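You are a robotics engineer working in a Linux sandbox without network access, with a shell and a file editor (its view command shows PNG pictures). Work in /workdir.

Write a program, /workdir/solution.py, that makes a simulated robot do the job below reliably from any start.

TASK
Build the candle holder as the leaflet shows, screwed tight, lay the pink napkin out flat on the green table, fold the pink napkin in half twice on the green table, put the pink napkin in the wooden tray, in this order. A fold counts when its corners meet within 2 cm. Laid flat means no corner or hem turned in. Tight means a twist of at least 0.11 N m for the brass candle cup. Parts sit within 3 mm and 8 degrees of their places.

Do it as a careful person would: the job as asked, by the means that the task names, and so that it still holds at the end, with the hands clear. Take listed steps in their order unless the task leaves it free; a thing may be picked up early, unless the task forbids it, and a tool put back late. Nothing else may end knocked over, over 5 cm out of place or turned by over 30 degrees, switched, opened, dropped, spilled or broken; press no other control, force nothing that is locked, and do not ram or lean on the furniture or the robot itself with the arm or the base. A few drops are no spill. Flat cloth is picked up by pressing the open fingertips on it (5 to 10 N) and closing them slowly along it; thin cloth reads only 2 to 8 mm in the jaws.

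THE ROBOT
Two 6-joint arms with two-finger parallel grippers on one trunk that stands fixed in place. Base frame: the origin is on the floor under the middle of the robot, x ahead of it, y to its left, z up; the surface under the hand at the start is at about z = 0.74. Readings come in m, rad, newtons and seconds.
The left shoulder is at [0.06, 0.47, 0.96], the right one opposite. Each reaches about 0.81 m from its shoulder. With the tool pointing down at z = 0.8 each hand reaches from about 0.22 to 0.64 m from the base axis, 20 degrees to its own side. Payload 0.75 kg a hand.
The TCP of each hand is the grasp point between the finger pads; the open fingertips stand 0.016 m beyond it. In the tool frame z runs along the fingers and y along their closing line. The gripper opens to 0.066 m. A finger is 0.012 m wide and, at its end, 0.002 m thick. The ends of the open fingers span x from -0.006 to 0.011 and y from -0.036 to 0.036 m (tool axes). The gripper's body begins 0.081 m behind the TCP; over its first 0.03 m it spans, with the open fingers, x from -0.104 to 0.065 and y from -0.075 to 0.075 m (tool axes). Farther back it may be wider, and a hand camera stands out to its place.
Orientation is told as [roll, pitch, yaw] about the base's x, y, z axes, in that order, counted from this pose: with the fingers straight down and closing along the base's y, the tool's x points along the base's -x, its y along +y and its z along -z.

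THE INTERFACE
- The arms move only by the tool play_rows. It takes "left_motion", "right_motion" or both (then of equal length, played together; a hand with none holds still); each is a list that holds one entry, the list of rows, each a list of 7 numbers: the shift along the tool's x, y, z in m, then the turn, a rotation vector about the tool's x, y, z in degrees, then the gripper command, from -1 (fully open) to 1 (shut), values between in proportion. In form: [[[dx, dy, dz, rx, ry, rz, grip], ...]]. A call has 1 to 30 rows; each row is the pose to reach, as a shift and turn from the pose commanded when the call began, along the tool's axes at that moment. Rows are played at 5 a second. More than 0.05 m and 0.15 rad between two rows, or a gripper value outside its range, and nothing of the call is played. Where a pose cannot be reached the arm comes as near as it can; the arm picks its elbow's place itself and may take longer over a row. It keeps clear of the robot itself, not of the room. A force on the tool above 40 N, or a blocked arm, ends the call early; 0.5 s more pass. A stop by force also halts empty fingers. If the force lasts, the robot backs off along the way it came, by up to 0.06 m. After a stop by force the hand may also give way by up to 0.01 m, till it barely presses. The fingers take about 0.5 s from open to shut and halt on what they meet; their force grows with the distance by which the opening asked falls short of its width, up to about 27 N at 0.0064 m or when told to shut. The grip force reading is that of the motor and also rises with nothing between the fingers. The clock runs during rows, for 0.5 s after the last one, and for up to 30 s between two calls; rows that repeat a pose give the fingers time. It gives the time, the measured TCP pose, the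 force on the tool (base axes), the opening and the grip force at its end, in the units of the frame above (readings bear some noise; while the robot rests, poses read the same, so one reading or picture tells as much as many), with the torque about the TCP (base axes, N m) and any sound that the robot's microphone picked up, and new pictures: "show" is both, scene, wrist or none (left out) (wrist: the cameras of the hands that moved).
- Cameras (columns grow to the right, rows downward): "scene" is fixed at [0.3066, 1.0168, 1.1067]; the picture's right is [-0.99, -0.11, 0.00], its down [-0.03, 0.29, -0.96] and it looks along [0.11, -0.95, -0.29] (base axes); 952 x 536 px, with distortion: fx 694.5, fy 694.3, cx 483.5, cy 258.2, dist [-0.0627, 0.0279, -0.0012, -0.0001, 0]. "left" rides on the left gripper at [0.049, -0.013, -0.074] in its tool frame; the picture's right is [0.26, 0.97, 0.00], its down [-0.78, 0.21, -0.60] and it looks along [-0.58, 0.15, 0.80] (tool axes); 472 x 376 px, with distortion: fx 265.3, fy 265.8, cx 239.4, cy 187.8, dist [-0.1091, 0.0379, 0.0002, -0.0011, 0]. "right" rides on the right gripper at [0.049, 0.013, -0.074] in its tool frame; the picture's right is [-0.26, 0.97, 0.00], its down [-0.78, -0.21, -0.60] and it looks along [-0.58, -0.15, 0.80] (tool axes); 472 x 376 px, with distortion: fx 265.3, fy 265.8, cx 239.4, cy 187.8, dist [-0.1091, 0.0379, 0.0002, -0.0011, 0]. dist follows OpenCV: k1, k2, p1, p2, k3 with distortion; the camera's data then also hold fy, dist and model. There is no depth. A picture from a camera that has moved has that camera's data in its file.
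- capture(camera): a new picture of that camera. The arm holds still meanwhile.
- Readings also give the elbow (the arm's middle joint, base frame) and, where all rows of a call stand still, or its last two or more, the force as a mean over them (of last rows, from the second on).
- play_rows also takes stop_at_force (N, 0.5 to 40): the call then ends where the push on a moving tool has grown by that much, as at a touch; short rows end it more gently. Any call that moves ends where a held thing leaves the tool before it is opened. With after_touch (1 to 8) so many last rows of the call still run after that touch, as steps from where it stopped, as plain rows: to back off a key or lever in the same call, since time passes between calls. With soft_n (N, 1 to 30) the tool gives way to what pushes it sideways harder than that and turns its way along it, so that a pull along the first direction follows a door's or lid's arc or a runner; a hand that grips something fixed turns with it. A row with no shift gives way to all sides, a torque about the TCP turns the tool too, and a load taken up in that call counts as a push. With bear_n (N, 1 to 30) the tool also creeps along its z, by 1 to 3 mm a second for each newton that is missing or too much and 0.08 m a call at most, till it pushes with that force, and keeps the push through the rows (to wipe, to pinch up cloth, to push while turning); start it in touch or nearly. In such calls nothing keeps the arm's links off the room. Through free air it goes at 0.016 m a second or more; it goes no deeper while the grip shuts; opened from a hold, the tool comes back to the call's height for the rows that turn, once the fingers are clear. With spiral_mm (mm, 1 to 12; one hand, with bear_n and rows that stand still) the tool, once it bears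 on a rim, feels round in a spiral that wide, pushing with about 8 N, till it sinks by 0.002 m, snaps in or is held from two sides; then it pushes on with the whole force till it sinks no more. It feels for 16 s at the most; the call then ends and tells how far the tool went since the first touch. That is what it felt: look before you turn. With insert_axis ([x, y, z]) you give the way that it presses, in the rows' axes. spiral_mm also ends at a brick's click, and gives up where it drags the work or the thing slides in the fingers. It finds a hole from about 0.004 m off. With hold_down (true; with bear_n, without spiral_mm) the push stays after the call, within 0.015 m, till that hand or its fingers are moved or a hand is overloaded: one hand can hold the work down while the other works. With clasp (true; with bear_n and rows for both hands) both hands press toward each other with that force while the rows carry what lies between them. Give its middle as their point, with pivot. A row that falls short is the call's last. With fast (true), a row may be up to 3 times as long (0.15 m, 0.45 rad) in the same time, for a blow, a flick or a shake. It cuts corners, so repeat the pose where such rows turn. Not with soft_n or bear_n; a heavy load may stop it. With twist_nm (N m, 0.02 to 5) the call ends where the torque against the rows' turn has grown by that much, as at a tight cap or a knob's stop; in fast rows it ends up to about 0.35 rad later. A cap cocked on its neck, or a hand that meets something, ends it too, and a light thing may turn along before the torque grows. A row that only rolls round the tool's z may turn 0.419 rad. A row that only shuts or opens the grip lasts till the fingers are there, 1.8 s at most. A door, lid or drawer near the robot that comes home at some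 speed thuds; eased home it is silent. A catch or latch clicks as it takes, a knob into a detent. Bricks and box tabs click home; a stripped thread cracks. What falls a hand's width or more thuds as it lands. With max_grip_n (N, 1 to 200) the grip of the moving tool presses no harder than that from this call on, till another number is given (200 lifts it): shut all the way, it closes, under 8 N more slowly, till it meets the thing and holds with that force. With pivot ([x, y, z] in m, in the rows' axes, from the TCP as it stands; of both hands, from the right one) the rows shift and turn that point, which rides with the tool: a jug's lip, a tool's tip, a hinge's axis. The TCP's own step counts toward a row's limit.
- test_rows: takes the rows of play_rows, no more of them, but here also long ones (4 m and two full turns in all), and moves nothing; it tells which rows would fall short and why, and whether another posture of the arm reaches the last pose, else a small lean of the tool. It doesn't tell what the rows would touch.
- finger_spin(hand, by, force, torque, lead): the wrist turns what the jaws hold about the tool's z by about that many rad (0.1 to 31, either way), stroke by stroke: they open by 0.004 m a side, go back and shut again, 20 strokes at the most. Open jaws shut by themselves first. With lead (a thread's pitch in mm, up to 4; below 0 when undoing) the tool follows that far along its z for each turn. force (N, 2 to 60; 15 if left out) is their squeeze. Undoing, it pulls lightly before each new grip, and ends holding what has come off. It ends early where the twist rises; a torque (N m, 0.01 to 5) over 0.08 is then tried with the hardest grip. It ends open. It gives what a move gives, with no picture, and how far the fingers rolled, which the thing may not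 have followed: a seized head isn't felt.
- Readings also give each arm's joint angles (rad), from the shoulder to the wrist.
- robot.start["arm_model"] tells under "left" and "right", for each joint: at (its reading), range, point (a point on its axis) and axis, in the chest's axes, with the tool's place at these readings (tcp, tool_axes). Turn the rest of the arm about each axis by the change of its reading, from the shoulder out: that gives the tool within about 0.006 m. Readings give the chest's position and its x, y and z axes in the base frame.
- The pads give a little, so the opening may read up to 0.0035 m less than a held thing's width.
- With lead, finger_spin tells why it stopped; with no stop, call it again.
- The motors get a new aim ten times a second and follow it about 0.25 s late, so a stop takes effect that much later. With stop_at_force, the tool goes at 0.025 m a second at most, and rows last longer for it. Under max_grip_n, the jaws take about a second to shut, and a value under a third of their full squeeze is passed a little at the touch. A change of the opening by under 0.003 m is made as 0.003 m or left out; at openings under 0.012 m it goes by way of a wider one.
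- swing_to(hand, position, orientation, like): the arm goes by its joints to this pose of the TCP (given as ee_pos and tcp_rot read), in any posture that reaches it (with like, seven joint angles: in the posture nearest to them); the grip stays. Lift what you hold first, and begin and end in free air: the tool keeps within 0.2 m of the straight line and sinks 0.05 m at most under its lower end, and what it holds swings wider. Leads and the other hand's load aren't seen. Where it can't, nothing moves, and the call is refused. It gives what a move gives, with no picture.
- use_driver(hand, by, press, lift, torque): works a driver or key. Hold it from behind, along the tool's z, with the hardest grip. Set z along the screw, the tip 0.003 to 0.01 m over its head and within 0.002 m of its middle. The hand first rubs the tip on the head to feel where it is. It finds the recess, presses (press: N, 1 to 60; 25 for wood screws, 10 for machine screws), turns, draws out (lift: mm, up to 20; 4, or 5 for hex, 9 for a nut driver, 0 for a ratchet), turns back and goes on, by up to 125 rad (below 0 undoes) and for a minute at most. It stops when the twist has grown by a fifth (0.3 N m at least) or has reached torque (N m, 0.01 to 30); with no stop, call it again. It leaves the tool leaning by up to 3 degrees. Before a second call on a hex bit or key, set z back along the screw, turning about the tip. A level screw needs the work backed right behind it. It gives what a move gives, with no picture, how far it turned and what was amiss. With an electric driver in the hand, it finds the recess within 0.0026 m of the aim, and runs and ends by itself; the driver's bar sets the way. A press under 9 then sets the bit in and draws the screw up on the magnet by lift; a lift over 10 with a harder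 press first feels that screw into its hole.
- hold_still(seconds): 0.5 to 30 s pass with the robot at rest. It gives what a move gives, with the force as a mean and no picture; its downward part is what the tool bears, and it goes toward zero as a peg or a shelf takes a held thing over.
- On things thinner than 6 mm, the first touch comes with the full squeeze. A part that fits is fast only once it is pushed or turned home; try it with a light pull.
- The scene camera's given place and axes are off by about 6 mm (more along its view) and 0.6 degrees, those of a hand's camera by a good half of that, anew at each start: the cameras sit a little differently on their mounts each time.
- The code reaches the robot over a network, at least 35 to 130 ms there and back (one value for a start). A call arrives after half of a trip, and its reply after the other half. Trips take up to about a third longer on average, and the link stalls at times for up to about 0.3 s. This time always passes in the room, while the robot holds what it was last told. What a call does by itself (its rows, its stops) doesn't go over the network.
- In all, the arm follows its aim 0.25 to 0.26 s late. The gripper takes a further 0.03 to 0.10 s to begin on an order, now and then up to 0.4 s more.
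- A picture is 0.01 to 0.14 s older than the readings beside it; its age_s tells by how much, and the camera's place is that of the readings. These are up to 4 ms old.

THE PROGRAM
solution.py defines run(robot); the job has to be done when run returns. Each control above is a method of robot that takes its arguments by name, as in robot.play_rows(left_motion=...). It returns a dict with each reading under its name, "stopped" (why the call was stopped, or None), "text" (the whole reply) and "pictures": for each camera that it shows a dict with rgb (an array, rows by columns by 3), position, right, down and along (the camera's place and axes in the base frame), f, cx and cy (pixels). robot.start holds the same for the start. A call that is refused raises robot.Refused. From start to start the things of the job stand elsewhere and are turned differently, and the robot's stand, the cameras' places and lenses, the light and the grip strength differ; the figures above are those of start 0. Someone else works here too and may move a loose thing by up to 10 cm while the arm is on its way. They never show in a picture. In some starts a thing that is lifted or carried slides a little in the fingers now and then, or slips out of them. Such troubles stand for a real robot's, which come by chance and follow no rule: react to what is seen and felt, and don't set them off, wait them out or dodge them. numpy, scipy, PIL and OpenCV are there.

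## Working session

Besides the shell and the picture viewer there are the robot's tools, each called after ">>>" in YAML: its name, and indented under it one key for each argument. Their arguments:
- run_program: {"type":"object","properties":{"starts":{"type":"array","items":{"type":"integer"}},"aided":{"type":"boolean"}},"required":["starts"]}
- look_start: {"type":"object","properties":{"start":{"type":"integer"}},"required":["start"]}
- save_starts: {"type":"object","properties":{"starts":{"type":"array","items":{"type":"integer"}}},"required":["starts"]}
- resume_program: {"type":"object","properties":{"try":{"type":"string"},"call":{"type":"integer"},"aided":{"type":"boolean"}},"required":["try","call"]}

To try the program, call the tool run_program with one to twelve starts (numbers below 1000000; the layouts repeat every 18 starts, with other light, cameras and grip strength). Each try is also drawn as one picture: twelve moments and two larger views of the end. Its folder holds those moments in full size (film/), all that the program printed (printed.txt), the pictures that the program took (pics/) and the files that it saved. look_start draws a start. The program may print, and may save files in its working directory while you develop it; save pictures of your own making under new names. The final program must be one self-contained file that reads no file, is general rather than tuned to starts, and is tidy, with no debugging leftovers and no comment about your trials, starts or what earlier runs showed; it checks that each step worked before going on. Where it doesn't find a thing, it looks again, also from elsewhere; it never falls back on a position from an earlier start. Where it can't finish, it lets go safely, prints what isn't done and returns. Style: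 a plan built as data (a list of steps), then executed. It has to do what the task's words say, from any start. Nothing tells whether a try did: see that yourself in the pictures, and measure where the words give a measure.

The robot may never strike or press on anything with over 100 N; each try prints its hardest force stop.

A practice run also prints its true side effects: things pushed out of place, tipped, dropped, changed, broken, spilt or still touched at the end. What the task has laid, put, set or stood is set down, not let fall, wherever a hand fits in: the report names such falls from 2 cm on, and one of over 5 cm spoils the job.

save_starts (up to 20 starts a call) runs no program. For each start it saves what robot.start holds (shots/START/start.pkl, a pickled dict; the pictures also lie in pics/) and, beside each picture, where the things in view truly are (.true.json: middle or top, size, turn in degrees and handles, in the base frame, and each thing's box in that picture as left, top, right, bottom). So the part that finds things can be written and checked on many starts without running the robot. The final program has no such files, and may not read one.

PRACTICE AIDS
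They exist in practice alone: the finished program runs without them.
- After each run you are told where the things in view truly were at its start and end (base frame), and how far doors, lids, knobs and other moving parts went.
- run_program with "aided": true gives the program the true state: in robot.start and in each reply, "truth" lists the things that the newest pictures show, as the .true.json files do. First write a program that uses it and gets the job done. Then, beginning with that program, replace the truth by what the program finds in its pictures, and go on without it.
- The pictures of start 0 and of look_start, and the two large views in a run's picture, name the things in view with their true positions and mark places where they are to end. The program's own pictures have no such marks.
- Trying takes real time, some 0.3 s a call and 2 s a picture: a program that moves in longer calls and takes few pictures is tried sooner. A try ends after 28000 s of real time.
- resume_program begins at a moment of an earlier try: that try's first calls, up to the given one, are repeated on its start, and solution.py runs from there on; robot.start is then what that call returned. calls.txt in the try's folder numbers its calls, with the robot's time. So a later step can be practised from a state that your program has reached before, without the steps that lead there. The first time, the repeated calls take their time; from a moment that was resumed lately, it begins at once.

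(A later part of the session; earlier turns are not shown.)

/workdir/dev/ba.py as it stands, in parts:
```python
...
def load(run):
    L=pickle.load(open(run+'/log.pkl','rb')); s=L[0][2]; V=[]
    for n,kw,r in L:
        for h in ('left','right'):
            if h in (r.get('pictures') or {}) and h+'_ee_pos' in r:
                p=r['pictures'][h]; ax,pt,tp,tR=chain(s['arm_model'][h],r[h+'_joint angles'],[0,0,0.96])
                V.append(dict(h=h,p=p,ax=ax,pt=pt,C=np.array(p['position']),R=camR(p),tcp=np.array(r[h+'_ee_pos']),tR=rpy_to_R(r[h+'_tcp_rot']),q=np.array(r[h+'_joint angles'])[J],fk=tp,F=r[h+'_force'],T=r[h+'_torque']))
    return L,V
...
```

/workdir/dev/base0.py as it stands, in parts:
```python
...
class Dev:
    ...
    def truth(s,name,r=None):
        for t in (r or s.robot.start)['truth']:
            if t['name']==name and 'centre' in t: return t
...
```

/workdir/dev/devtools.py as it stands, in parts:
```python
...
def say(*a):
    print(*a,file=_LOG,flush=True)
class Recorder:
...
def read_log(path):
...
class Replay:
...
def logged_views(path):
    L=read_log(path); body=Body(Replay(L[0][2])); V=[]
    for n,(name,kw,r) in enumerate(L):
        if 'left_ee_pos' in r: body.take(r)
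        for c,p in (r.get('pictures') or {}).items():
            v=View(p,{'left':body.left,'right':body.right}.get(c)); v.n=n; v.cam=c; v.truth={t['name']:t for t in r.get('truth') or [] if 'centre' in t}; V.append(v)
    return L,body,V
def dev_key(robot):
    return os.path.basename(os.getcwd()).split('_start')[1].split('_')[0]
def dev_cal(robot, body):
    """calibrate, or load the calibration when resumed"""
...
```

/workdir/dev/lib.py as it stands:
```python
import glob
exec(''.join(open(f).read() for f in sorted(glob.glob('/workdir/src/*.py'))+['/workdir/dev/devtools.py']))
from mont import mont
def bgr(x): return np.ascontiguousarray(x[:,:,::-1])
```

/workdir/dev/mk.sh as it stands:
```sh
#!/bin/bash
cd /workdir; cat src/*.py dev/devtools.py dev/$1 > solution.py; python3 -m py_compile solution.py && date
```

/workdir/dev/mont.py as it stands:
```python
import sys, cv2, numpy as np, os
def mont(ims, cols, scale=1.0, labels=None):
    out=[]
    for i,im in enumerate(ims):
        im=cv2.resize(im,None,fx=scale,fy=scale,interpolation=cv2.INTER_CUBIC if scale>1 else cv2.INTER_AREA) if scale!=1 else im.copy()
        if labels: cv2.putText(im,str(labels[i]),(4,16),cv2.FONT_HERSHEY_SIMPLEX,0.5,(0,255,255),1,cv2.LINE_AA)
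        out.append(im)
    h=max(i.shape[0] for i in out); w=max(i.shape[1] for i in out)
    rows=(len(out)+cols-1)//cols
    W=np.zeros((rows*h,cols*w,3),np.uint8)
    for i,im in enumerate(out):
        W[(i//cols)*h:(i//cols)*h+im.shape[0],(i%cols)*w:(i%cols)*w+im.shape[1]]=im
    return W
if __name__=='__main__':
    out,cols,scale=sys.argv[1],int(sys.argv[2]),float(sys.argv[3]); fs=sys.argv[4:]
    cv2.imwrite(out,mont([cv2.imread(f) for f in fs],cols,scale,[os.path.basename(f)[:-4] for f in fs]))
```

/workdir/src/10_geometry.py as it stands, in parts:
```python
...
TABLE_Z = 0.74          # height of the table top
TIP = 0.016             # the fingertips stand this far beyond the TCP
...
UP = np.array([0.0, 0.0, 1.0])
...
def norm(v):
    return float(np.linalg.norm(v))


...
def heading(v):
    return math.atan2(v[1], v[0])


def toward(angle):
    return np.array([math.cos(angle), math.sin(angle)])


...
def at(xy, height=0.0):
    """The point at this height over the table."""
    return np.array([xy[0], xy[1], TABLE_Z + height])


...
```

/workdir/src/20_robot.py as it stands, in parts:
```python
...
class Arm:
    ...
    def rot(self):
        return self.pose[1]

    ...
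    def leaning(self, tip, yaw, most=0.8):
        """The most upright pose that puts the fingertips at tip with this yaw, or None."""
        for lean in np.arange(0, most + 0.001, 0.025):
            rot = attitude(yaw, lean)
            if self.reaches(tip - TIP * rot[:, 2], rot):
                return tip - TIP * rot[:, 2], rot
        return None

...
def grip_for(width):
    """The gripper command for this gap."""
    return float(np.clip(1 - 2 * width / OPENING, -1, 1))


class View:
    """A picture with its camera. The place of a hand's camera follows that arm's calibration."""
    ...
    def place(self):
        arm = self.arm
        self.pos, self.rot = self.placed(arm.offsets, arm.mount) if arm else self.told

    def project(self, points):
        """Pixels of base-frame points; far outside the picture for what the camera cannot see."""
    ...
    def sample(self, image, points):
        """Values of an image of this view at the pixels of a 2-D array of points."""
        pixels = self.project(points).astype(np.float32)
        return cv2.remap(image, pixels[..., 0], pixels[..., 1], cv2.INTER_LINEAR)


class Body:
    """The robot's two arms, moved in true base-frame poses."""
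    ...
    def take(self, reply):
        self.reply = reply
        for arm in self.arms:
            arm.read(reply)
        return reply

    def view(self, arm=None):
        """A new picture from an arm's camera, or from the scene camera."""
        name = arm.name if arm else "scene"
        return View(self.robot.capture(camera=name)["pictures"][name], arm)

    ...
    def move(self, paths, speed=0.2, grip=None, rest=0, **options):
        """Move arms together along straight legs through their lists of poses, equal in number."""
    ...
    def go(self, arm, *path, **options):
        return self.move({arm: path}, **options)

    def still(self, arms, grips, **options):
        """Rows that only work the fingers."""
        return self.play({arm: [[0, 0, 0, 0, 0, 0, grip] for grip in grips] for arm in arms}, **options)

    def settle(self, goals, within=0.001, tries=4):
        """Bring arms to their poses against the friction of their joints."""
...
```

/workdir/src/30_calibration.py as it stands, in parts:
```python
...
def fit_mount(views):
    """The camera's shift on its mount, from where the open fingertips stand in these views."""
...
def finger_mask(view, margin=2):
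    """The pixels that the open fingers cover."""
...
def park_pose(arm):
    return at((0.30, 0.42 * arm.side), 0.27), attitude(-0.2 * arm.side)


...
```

View /workdir/v/a.png

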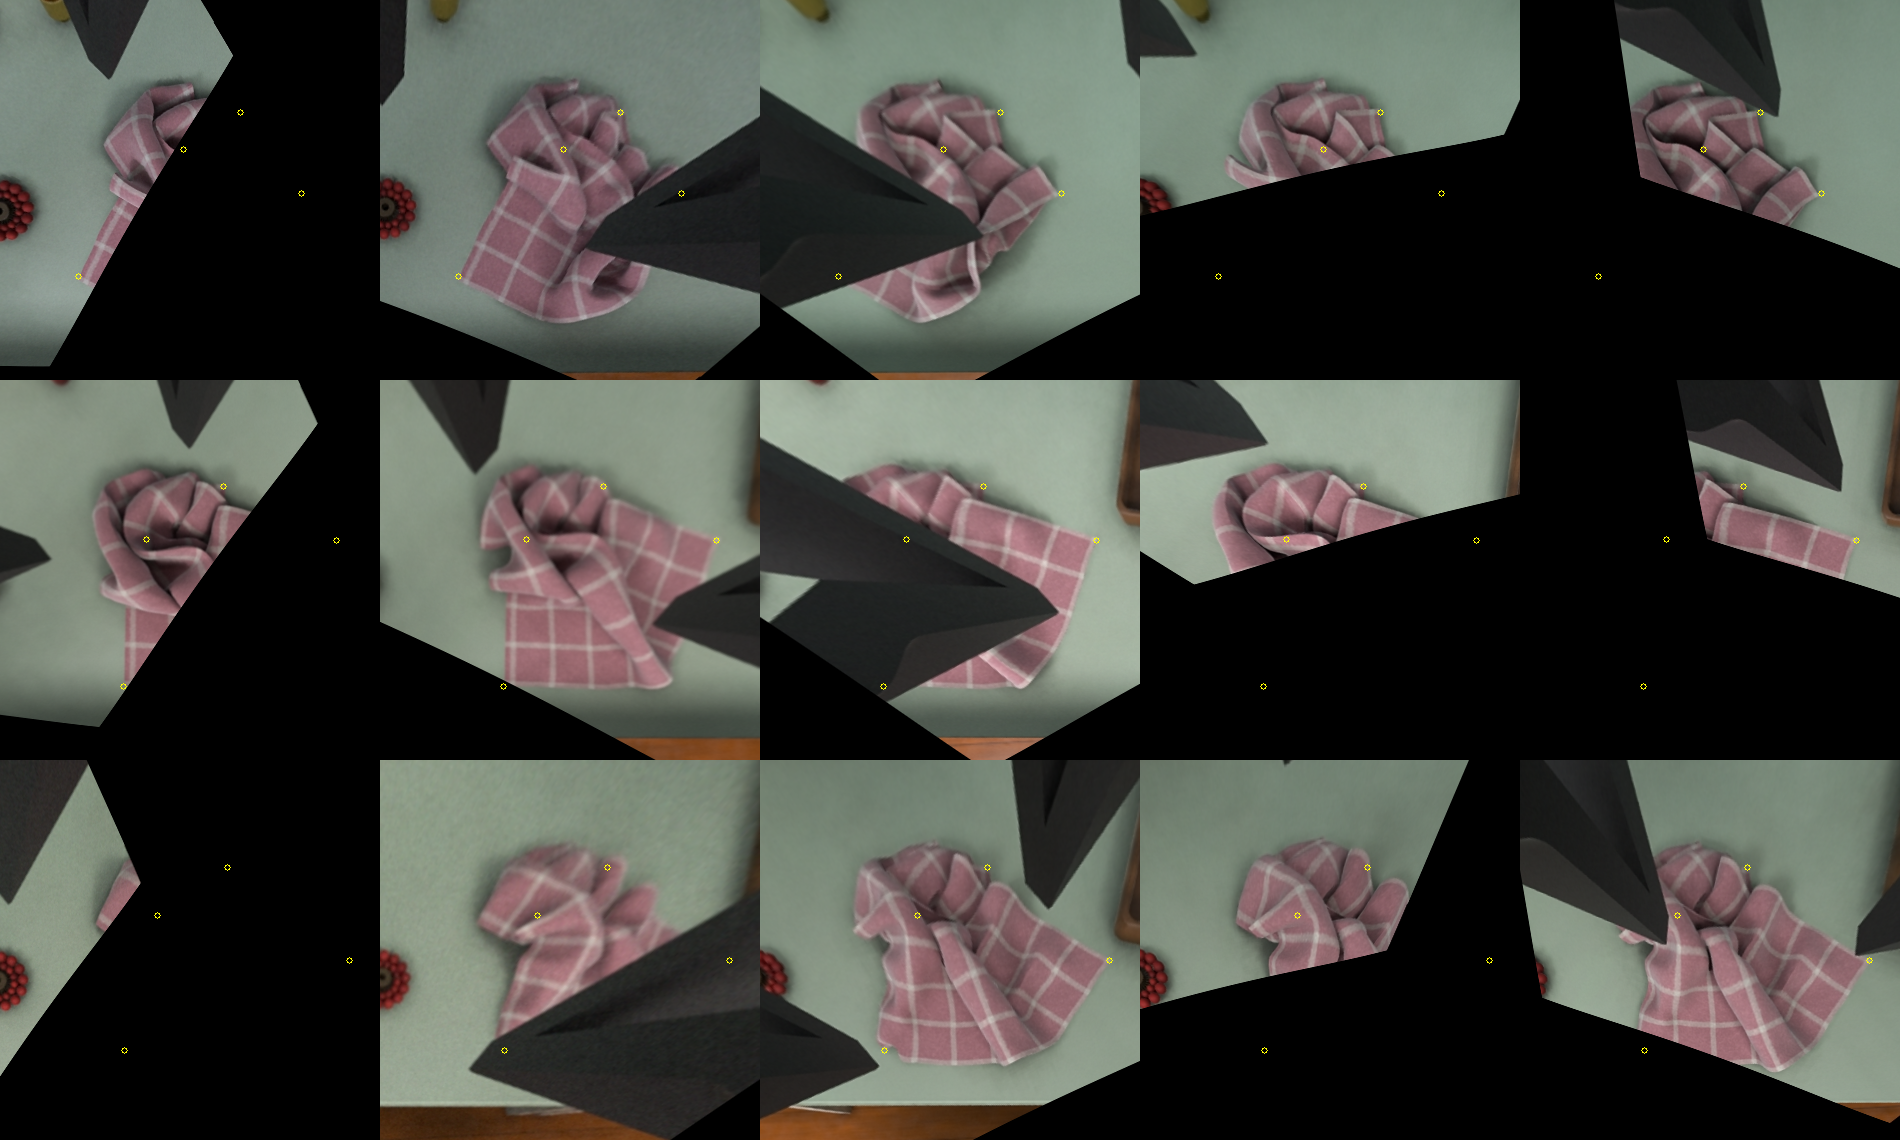

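```bash
cd /workdir; cat > dev/t2.py <<'E'
from lib import *
ims=[]
for s,ns in ((11,(46,48,52,67)),(13,(47,49,53,68))):
    L,body,V=logged_views(f'/workdir/runs/004_start{s}')
    for a,c in zip(body.arms,pickle.load(open(f'/workdir/dev/cal/{s}.pkl','rb'))): a.offsets,a.mount,a.shift=c
    for v in V:
        if v.n in ns:
            body.take([x for x in L[:v.n] if 'left_ee_pos' in x[2]][-1][2])
            a=min(body.arms,key=lambda a:norm(a.pos-v.pos))
            c=v.project(a.pos-0.1*a.rot[:,2]); im=cv2.resize(bgr(v.rgb),None,fx=2,fy=2,interpolation=cv2.INTER_CUBIC)
            im=np.clip((im/255.)**0.55*255,0,255).astype(np.uint8)
            box=np.array([[-.104,-.075],[-.104,.075],[.065,.075],[.065,-.075]])
            P=v.project(a.pos+np.c_[box,np.full(4,-0.081)]@a.rot.T)*2
            cv2.polylines(im,[P.astype(np.int32)],True,(0,255,255),1)
            x,y=(c*2).astype(int); x=np.clip(x,235,im.shape[1]-235); y=np.clip(y,235,im.shape[0]-235)
            ims.append(im[y-235:y+235,x-235:x+235])
cv2.imwrite('/workdir/v/a.png',mont(ims,4))
E
cd dev; python3 t2.py
```

```text
(no output)
```

View /workdir/v/a.png

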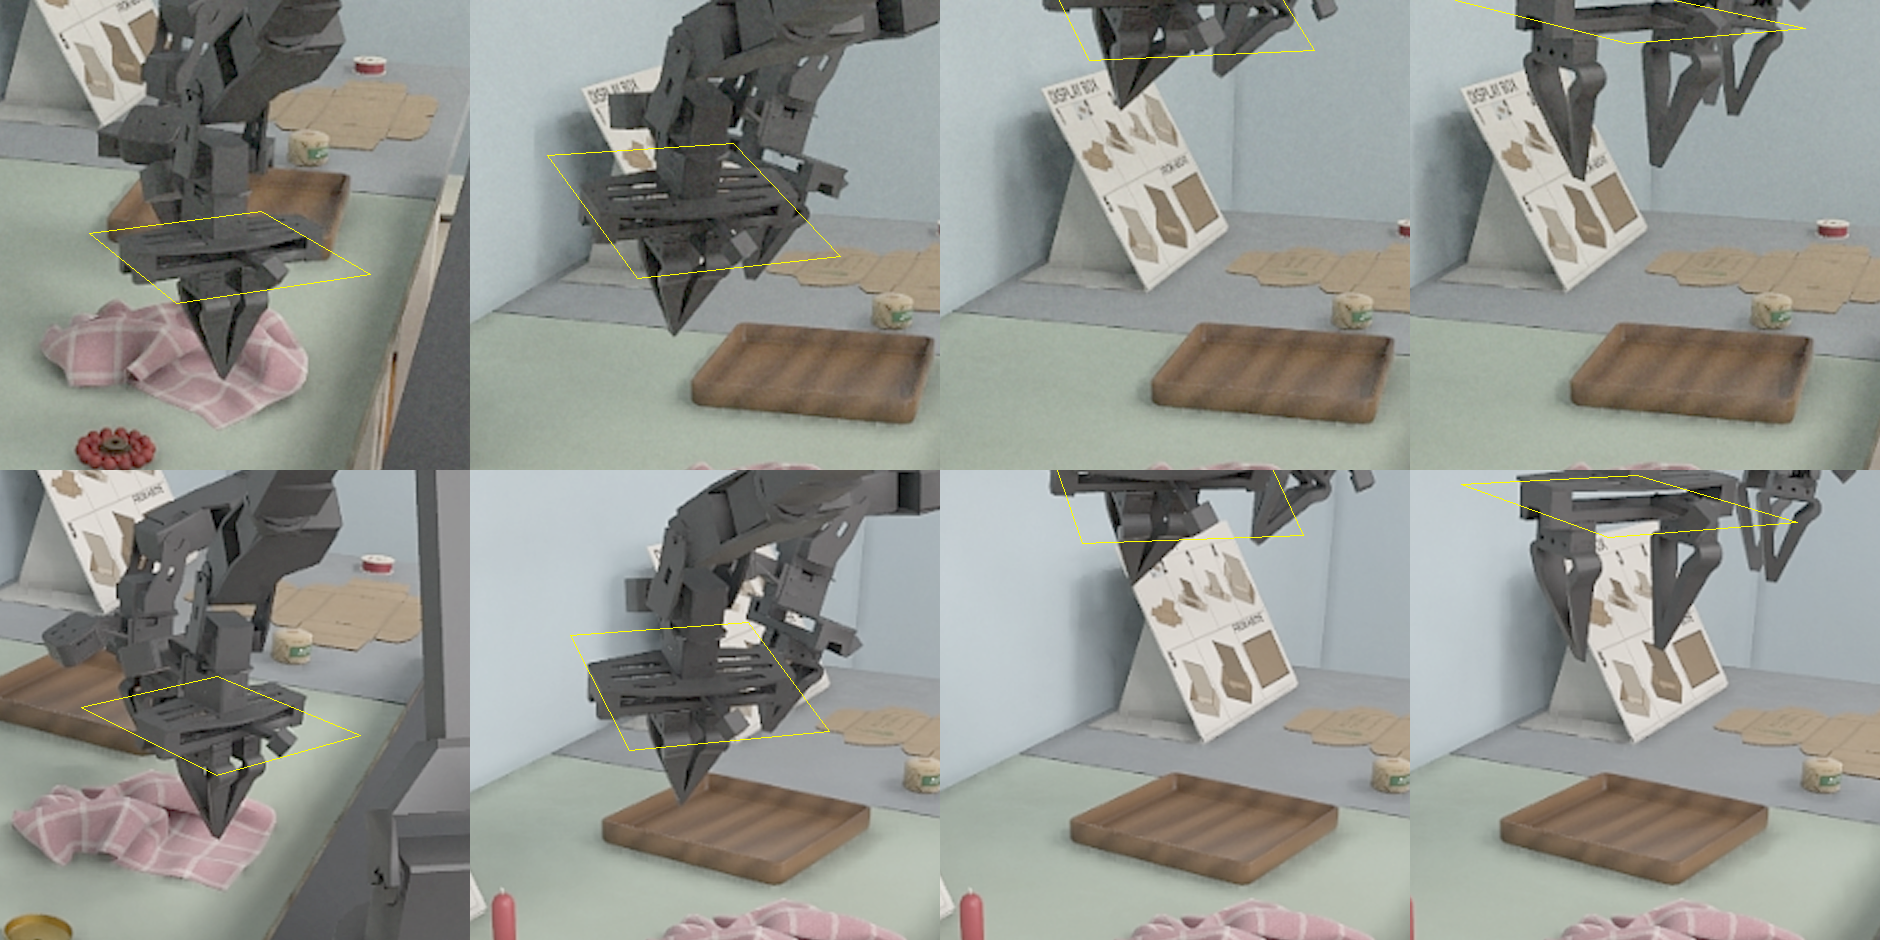

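```bash
cd /workdir; cat > dev/c2.py <<'E'
SKIP_CAL=True
def run(robot):
    robot=Recorder(robot); body=Body(robot); L,R=body.arms
    dev_cal(robot,body)
    key=int(dev_key(robot))
    body.move({a:[park_pose(a)] for a in body.arms})
    a,k,fix,other={13:(R,2,(0.0,0.005),L),10:(R,2,(0,0.002),L),11:(L,3,(-0.005,-0.003),R)}[key]
    d={13:2.05,10:1.72,11:-0.0}[key]
    d={13:heading((-0.5,0.86)),10:heading((0,1)),11:heading((0.25,-0.97))}[key]
    trials=[(0.035,7,'steps'),(0.035,7,'shut'),(0.035,7,'max7'),(0.025,7,'steps'),(0.05,7,'steps'),(0.035,4,'steps'),(0.035,10,'steps'),(0.025,7,'shut'),(0.018,7,'shut')]
    trials=trials[{13:0,10:3,11:6}[key]:]+trials[:{13:0,10:3,11:6}[key]]
    for gap,force,how in trials:
        body.view(); c=np.array(robot.truth['pink napkin']['own_corners'][k][:2])+fix
        xy=c+toward(d)*(gap/2+0.02)
        p=a.leaning(at(xy,0.003),d); up=lambda h:(p[0]+UP*h,p[1])
        body.go(a,up(0.05),grip=grip_for(gap)); body.go(a,up(0.008),speed=0.1); body.settle({a:up(0.008)},0.002,2)
        body.view(a)
        ax=(a.commanded.T@-UP).tolist(); g=grip_for(gap)
        if how=='steps':
            w=np.r_[gap,np.arange(gap-0.004,0.012,-0.004),0,0,0]
            st=body.still([a],[grip_for(x) for x in w],bear_n=force,insert_axis=ax,max_grip_n=200)
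        elif how=='shut': st=body.still([a],[g,1,1,1],bear_n=force,insert_axis=ax,max_grip_n=200)
        else: st=body.still([a],[g,1,1,1],bear_n=force,insert_axis=ax,max_grip_n=7)
        w1=a.width; z=(a.pos+TIP*a.rot[:,2])[2]; body.view(a)
        body.go(a,up(0.05),speed=0.1,grip=1,rest=1); body.view()
        say('RESULT',gap,force,how,'w',w1,a.width,'z',round(z,4),robot.truth['pink napkin']['own_corners'][k],st)
        body.go(a,up(0.002),speed=0.1); body.still([a],[grip_for(gap)]*3,max_grip_n=200)
        body.go(a,up(0.05),speed=0.1)
E
sh dev/mk.sh c2.py
```

```text
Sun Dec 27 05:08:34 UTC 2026
```

>>> run_program:
  starts: [13,10,11]
  aided: true

```text
start 13: the program ran to its end; ended at 117 s after 113 calls; force stops 0; side effects: none; picture: runs/005_start13/film.png
truly, at the start (base frame, m): birch foot middle [0.528, 0.526, 0.769], turned -125.0 degrees; teal leaf collar middle [0.362, 0.512, 0.746], turned 64.0 degrees; red berry ring middle [0.465, 0.328, 0.746], turned 173.0 degrees; brass drip dish middle [0.369, 0.298, 0.745], turned 163.0 degrees; short red candle middle [0.575, 0.21, 0.777], turned -12.0 degrees; brass candle cup middle [0.598, 0.317, 0.755], turned -51.0 degrees; pink napkin middle [0.385, 0.081, 0.755], its own corners [[0.416, 0.125, 0.741], [0.468, 0.048, 0.741], [0.415, -0.065, 0.741], [0.269, 0.148, 0.741]], 36% lying open; green table top [0.555, 0.1, 0.74], turned -90.0 degrees; wooden tray top [0.528, -0.218, 0.745], turned -97.0 degrees; wooden tray middle [0.528, -0.218, 0.754], turned -97.0 degrees; candle holder leaflet middle [0.771, 0.312, 0.873], turned -94.0 degrees
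truly, at the end (base frame, m): birch foot middle [0.528, 0.526, 0.769], turned -125.0 degrees; teal leaf collar middle [0.362, 0.512, 0.746], turned 64.0 degrees; red berry ring middle [0.465, 0.328, 0.746], turned 173.0 degrees; brass drip dish middle [0.369, 0.298, 0.745], turned 163.0 degrees; short red candle middle [0.575, 0.21, 0.777], turned -12.0 degrees; brass candle cup middle [0.598, 0.317, 0.755], turned -51.0 degrees; pink napkin middle [0.388, 0.078, 0.754], its own corners [[0.416, 0.125, 0.74], [0.468, 0.048, 0.741], [0.448, -0.055, 0.748], [0.262, 0.138, 0.741]], 35% lying open; green table top [0.555, 0.1, 0.74], turned -90.0 degrees; wooden tray middle [0.528, -0.218, 0.754], turned -97.0 degrees
truly, parts that move: brown mailer left inner wall turns from 90 (shut) to 0 (open) degrees: -0 at the start, -0 to -0 on the way, -0 at the end; brown mailer left outer wall turns from 90 (shut) to 0 (open) degrees: -0 at the start, -0 to -0 on the way, -0 at the end; brown mailer left front ear turns from 90 (shut) to 0 (open) degrees: -0 at the start, -0 to -0 on the way, -0 at the end; brown mailer left back ear turns from 90 (shut) to 0 (open) degrees: 0 at the start, 0 to 0 on the way, 0 at the end; brown mailer left lid wing turns from 90 (shut) to 0 (open) degrees: 0 at the start, 0 to 0 on the way, 0 at the end

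start 10: the program ran to its end; ended at 112 s after 112 calls; force stops 0; side effects: none; picture: runs/005_start10/film.png
truly, at the start (base frame, m): birch foot middle [0.574, 0.315, 0.769], turned -164.0 degrees; teal leaf collar middle [0.431, 0.376, 0.746], turned 162.0 degrees; red berry ring middle [0.436, 0.103, 0.746], turned -8.0 degrees; brass drip dish middle [0.527, 0.15, 0.745], turned 38.0 degrees; short red candle middle [0.574, 0.402, 0.777], turned 102.0 degrees; brass candle cup middle [0.698, 0.291, 0.755], turned -62.0 degrees; pink napkin middle [0.468, -0.088, 0.756], its own corners [[0.503, -0.055, 0.741], [0.55, -0.125, 0.741], [0.458, -0.247, 0.741], [0.368, -0.022, 0.741]], 35% lying open; green table top [0.655, -0.05, 0.74], turned -90.0 degrees; wooden tray top [0.567, -0.385, 0.745], turned -102.0 degrees; wooden tray middle [0.567, -0.385, 0.754], turned -102.0 degrees
truly, at the end (base frame, m): birch foot middle [0.574, 0.315, 0.769], turned -164.0 degrees; teal leaf collar middle [0.431, 0.376, 0.746], turned 162.0 degrees; red berry ring middle [0.436, 0.103, 0.746], turned -8.0 degrees; brass drip dish middle [0.527, 0.15, 0.745], turned 38.0 degrees; short red candle middle [0.574, 0.402, 0.777], turned 102.0 degrees; brass candle cup middle [0.698, 0.291, 0.755], turned -62.0 degrees; pink napkin middle [0.471, -0.09, 0.754], its own corners [[0.503, -0.055, 0.741], [0.552, -0.124, 0.741], [0.496, -0.249, 0.751], [0.357, -0.024, 0.741]], 37% lying open; green table top [0.655, -0.05, 0.74], turned -90.0 degrees; wooden tray top [0.567, -0.385, 0.745], turned -102.0 degrees; wooden tray middle [0.567, -0.385, 0.754], turned -102.0 degrees; twine roll middle [0.485, -0.65, 0.759], turned -90.0 degrees

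start 11: the program ran to its end; ended at 109 s after 111 calls; force stops 0; side effects: none; picture: runs/005_start11/film.png
truly, at the start (base frame, m): birch foot middle [0.439, 0.361, 0.769], turned 174.0 degrees; teal leaf collar middle [0.303, 0.368, 0.746], turned 88.0 degrees; red berry ring middle [0.379, 0.206, 0.746], turned 72.0 degrees; brass drip dish middle [0.559, 0.246, 0.745], turned 171.0 degrees; short red candle middle [0.303, 0.463, 0.777], turned 33.0 degrees; brass candle cup middle [0.573, 0.148, 0.755], turned 120.0 degrees; pink napkin middle [0.395, 0.024, 0.756], its own corners [[0.436, 0.031, 0.741], [0.473, -0.026, 0.748], [0.392, -0.087, 0.741], [0.309, 0.135, 0.741]], 31% lying open; green table top [0.555, 0.0, 0.74], turned -90.0 degrees; wooden tray top [0.422, -0.355, 0.745], turned -86.0 degrees; wooden tray middle [0.422, -0.355, 0.754], turned -86.0 degrees
truly, at the end (base frame, m): birch foot middle [0.439, 0.361, 0.769], turned 174.0 degrees; teal leaf collar middle [0.303, 0.368, 0.746], turned 88.0 degrees; red berry ring middle [0.379, 0.206, 0.746], turned 72.0 degrees; brass drip dish middle [0.559, 0.246, 0.745], turned 171.0 degrees; short red candle middle [0.303, 0.463, 0.777], turned 33.0 degrees; brass candle cup middle [0.573, 0.148, 0.755], turned 120.0 degrees; pink napkin middle [0.393, 0.03, 0.754], its own corners [[0.436, 0.031, 0.741], [0.473, -0.026, 0.748], [0.392, -0.088, 0.741], [0.281, 0.157, 0.741]], 36% lying open; green table top [0.555, 0.0, 0.74], turned -90.0 degrees; wooden tray top [0.422, -0.355, 0.745], turned -86.0 degrees; wooden tray middle [0.422, -0.355, 0.754], turned -86.0 degrees; twine roll middle [0.385, -0.6, 0.759], turned -90.0 degrees; brown mailer left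 inner wall middle [0.36, -0.706, 0.741], turned to -0.0 degrees (shut 90.0, open 0.0); brown mailer left wall top middle [0.36, -0.735, 0.741], turned to -0.0 degrees (shut 90.0, open 0.0); brown mailer left outer wall middle [0.36, -0.765, 0.741], turned to -0.0 degrees (shut 90.0, open 0.0); brown mailer left front ear middle [0.283, -0.773, 0.741], turned to -0.0 degrees (shut 90.0, open 0.0)
truly, parts that move: brown mailer left inner wall turns from 90 (shut) to 0 (open) degrees: -0 at the start, -0 to -0 on the way, -0 at the end; brown mailer left outer wall turns from 90 (shut) to 0 (open) degrees: -0 at the start, -0 to -0 on the way, -0 at the end; brown mailer left front ear turns from 90 (shut) to 0 (open) degrees: -0 at the start, -0 to -0 on the way, -0 at the end; brown mailer left wall top turns from 90 (shut) to 0 (open) degrees: -0 at the start, -0 to -0 on the way, -0 at the end
```

```bash
cd /workdir; for s in 13 10 11; do echo == $s; grep RESULT runs/005_start$s/dev.txt | cut -c1-150; done; sed -n 1,30p runs/005_start13/dev.txt | cut -c1-220
cat > dev/t3.py <<'E'
from lib import *
ims=[];labs=[]
for s in sys.argv[1:]:
    L=read_log(f'/workdir/runs/{s}')
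    for n,x in enumerate(L):
        if x[0]=='capture' and x[1]['camera']!='scene':
            ims.append(bgr(x[2]['pictures'][x[1]['camera']]['rgb'])[20:260,110:380]); labs.append(f'{s[-2:]} {n}')
cv2.imwrite('/workdir/v/a.png',mont(ims,9,0.75,labs))
E
cd dev; python3 t3.py 005_start13 005_start10 005_start11
```

```text
== 13
RESULT 0.035 7 steps w 0.0 0.0 z 0.7416 [0.414, -0.068, 0.741] None
RESULT 0.035 7 shut w 0.0 0.0 z 0.742 [0.411, -0.071, 0.741] None
RESULT 0.035 7 max7 w 0.0 0.0 z 0.7415 [0.41, -0.071, 0.741] None
RESULT 0.025 7 steps w 0.0009 0.0001 z 0.7417 [0.406, -0.075, 0.743] None
RESULT 0.05 7 steps w 0.0019 0.0019 z 0.7414 [0.393, -0.083, 0.783] None
RESULT 0.035 4 steps w 0.0019 0.0019 z 0.7416 [0.399, -0.08, 0.788] None
RESULT 0.035 10 steps w 0.0021 0.0021 z 0.7418 [0.417, -0.075, 0.773] None
RESULT 0.025 7 shut w 0.0016 0.0016 z 0.7445 [0.435, -0.065, 0.766] None
RESULT 0.018 7 shut w 0.0 0.0 z 0.7426 [0.448, -0.055, 0.748] None
== 10
RESULT 0.025 7 steps w 0.0 0.0 z 0.7403 [0.456, -0.249, 0.741] None
RESULT 0.05 7 steps w 0.002 0.0017 z 0.7404 [0.454, -0.251, 0.785] None
RESULT 0.035 4 steps w 0.0 0.0 z 0.7404 [0.49, -0.247, 0.741] None
RESULT 0.035 10 steps w 0.0029 0.0017 z 0.7401 [0.472, -0.252, 0.777] None
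RESULT 0.025 7 shut w 0.0 0.0 z 0.7402 [0.502, -0.251, 0.742] None
RESULT 0.018 7 shut w 0.0 0.0 z 0.7405 [0.5, -0.25, 0.742] None
RESULT 0.035 7 steps w 0.0 0.0 z 0.74 [0.503, -0.251, 0.742] None
RESULT 0.035 7 shut w 0.0 0.0 z 0.7403 [0.5, -0.25, 0.743] None
RESULT 0.035 7 max7 w 0.0 0.0 z 0.7404 [0.496, -0.249, 0.751] None
== 11
RESULT 0.035 10 steps w 0.0 0.0 z 0.7397 [0.305, 0.138, 0.741] None
RESULT 0.025 7 shut w 0.0 0.0 z 0.74 [0.305, 0.14, 0.741] None
RESULT 0.018 7 shut w 0.0 0.0 z 0.7402 [0.305, 0.142, 0.741] None
RESULT 0.035 7 steps w 0.0 0.0 z 0.74 [0.298, 0.149, 0.741] None
RESULT 0.035 7 shut w 0.0 0.0 z 0.7399 [0.298, 0.15, 0.741] None
RESULT 0.035 7 max7 w 0.0 0.0 z 0.74 [0.297, 0.151, 0.741] None
RESULT 0.025 7 steps w 0.0 0.0 z 0.7397 [0.292, 0.155, 0.741] None
RESULT 0.05 7 steps w 0.0 0.0 z 0.7396 [0.291, 0.157, 0.741] None
RESULT 0.035 4 steps w 0.0 0.0 z 0.7397 [0.281, 0.157, 0.741] None
  [1] t=2.8 rt=3 play_rows  l:11 [0.3042, 0.4256, 1.0114] F[6.9, -0.1, 2.5] Tz0.13 w0.066 r:11 [0.302, -0.4155, 1.0173] F[6.2, 1.6, 1.7] Tz-0.11 w0.066 
  [2] capture scene
  [3] t=6.6 rt=8 play_rows  r:15 [0.3898, -0.0304, 0.8024] F[-8.3, -10.0, 1.6] Tz-0.11 w0.0349 
  [4] t=7.6 rt=10 play_rows  r:2 [0.3965, -0.0249, 0.7644] F[-8.3, -9.7, 2.8] Tz-0.11 w0.0349 
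  [5] capture right
  [6] t=10.7 rt=19 play_rows {'bear_n': 7, 'insert_axis': [0.02654993910898256, 0.00877157461919363, 0.9996090036669384], 'max_grip_n': 200} r:9 [0.4015, -0.0198, 0.7552] F[-2.2, -3.9, 9.7] Tz0.02 w0.0 
  [7] capture right
  [8] t=12.2 rt=24 play_rows  r:4 [0.3902, -0.0298, 0.7836] F[10.2, 13.1, -3.9] Tz0.06 w0.0 
  [9] capture scene
RESULT 0.035 7 steps w 0.0 0.0 z 0.7416 [0.414, -0.068, 0.741] None
  [10] t=13.3 rt=27 play_rows  r:2 [0.3965, -0.0223, 0.7758] F[1.6, 1.2, 3.1] Tz0.02 w0.0 
  [11] t=14.7 rt=28 play_rows {'max_grip_n': 200} r:3 [0.3965, -0.022, 0.7745] F[2.2, 1.8, 2.3] Tz0.08 w0.0349 
  [12] t=15.7 rt=29 play_rows  r:2 [0.3899, -0.0302, 0.788] F[0.9, 0.3, -4.7] Tz0.06 w0.0349 
  [13] capture scene
  [14] t=16.7 rt=31 play_rows  r:1 [0.3942, -0.0236, 0.8102] F[8.3, 11.4, -4.3] Tz0.06 w0.0349 
  [15] t=17.9 rt=32 play_rows  r:3 [0.3954, -0.0235, 0.7812] F[0.6, 1.5, 4.0] Tz-0.08 w0.0349 
  [16] t=18.7 rt=33 play_rows  r:1 [0.3912, -0.0314, 0.7614] F[-8.4, -10.8, 1.7] Tz-0.01 w0.0349 
  [17] t=19.5 rt=34 play_rows  r:1 [0.3928, -0.0288, 0.7634] F[-9.2, -12.5, 3.1] Tz0.08 w0.0349 
  [18] capture right
  [19] t=21.2 rt=38 play_rows {'bear_n': 7, 'insert_axis': [0.025678948740343314, 0.005369704226332042, 0.999655819704018], 'max_grip_n': 200} r:4 [0.3944, -0.0274, 0.7556] F[-3.2, -3.9, 3.4] Tz0.1 w0.0 
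  [20] capture right
  [21] t=22.7 rt=44 play_rows  r:4 [0.3909, -0.0317, 0.7888] F[1.3, 2.0, -5.1] Tz-0.04 w0.0 
  [22] capture scene
RESULT 0.035 7 shut w 0.0 0.0 z 0.742 [0.411, -0.071, 0.741] None
  [23] t=23.8 rt=46 play_rows  r:2 [0.3981, -0.0224, 0.7794] F[0.4, 1.9, 3.3] Tz-0.08 w0.0 
  [24] t=25.2 rt=48 play_rows {'max_grip_n': 200} r:3 [0.398, -0.0225, 0.7785] F[0.6, 1.7, 3.3] Tz-0.06 w0.0349 
  [25] t=26.3 rt=49 play_rows  r:2 [0.3903, -0.0347, 0.7875] F[2.5, 3.7, -4.3] Tz-0.02 w0.0349 
  [26] capture scene
  [27] t=27.5 rt=52 play_rows  r:1 [0.394, -0.0298, 0.8107] F[10.9, 12.7, -2.8] Tz0.08 w0.0349 
  [28] t=28.7 rt=53 play_rows  r:3 [0.3944, -0.0279, 0.7806] F[1.8, 1.8, 2.8] Tz0.1 w0.0349 
```

View /workdir/v/a.png

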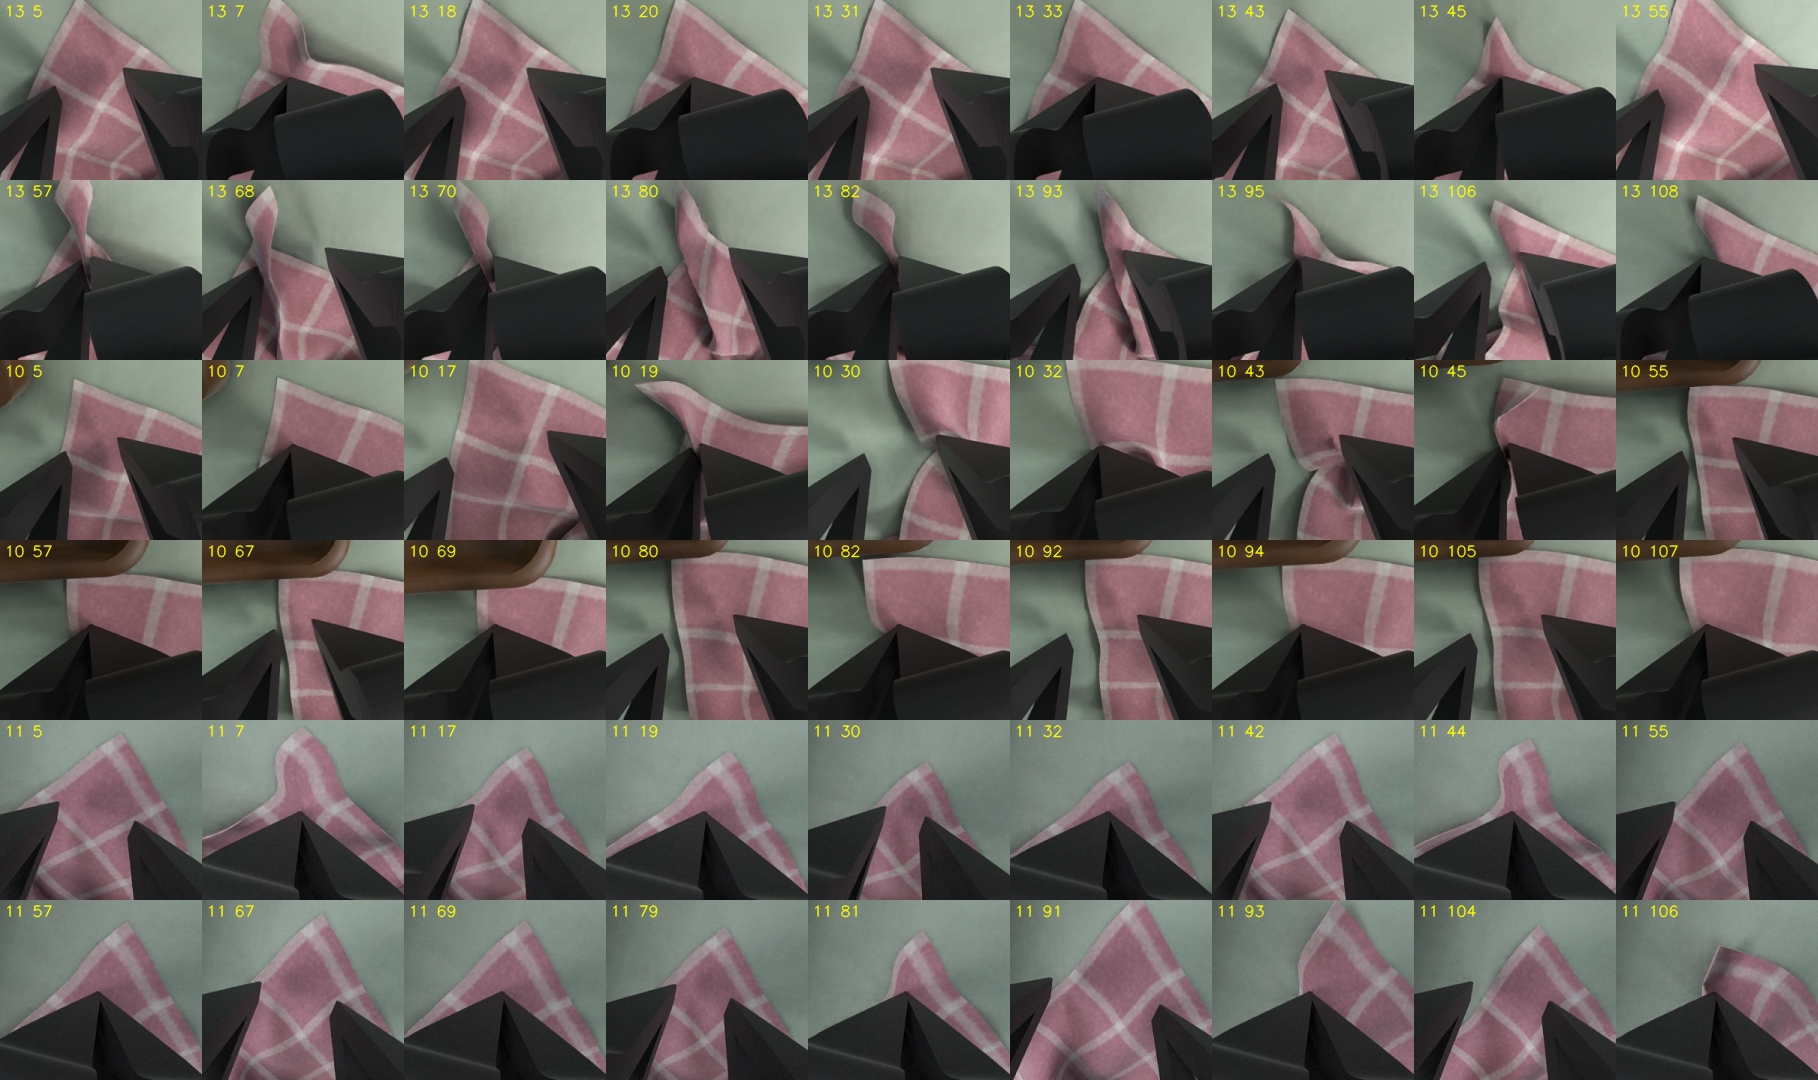

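```bash
cd /workdir; cat > dev/t4.py <<'E'
from lib import *
import json
def grid(c,half,res):
    n=int(2*half/res); g=(np.arange(n)-n/2+0.5)*res
    return np.stack([c[0]-g[:,None]+0*g[None],c[1]-g[None]+0*g[:,None],np.full((n,n),TABLE_Z)],-1)
ims=[];labs=[]
for s in range(18):
    st=pickle.load(open(f'/workdir/shots/{s}/start.pkl','rb')); body=Body(Replay(st))
    T=[]
    for f in glob.glob(f'/workdir/shots/{s}/pics/*.true.json')+glob.glob(f'/workdir/shots/{s}/*.true.json'):
        j=json.load(open(f)); T+=j if isinstance(j,list) else j.get('things',[])
    t=[x for x in T if x['name']=='pink napkin' and 'own_corners' in x][0]
    G=grid(t['centre'],0.185,0.0012); best=None
    for a in body.arms:
        v=View(st['pictures'][a.name],a); a.mount[:3]=fit_mount([v]); v.place()
        im=v.sample(bgr(v.rgb),G); ok=v.sample((~finger_mask(v,3)).astype(np.uint8),G)>0
        r=im.astype(int); sc=((r[...,2]>1.25*r[...,1])&(r[...,0]>r[...,1]*0.95)&ok).sum()
        if best is None or sc>best[0]: best=(sc,im)
    im=best[1]
    for k,c in enumerate(t['own_corners']):
        p=(int((t['centre'][1]-c[1]+0.185)/0.0012),int((t['centre'][0]-c[0]+0.185)/0.0012)); cv2.putText(im,str(k),p,0,0.4,(0,255,255),1)
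    ims.append(im); labs.append(s)
cv2.imwrite('/workdir/v/a.png',mont(ims,6,1,labs))
E
cd dev; python3 t4.py
```

```text
(no output)
```

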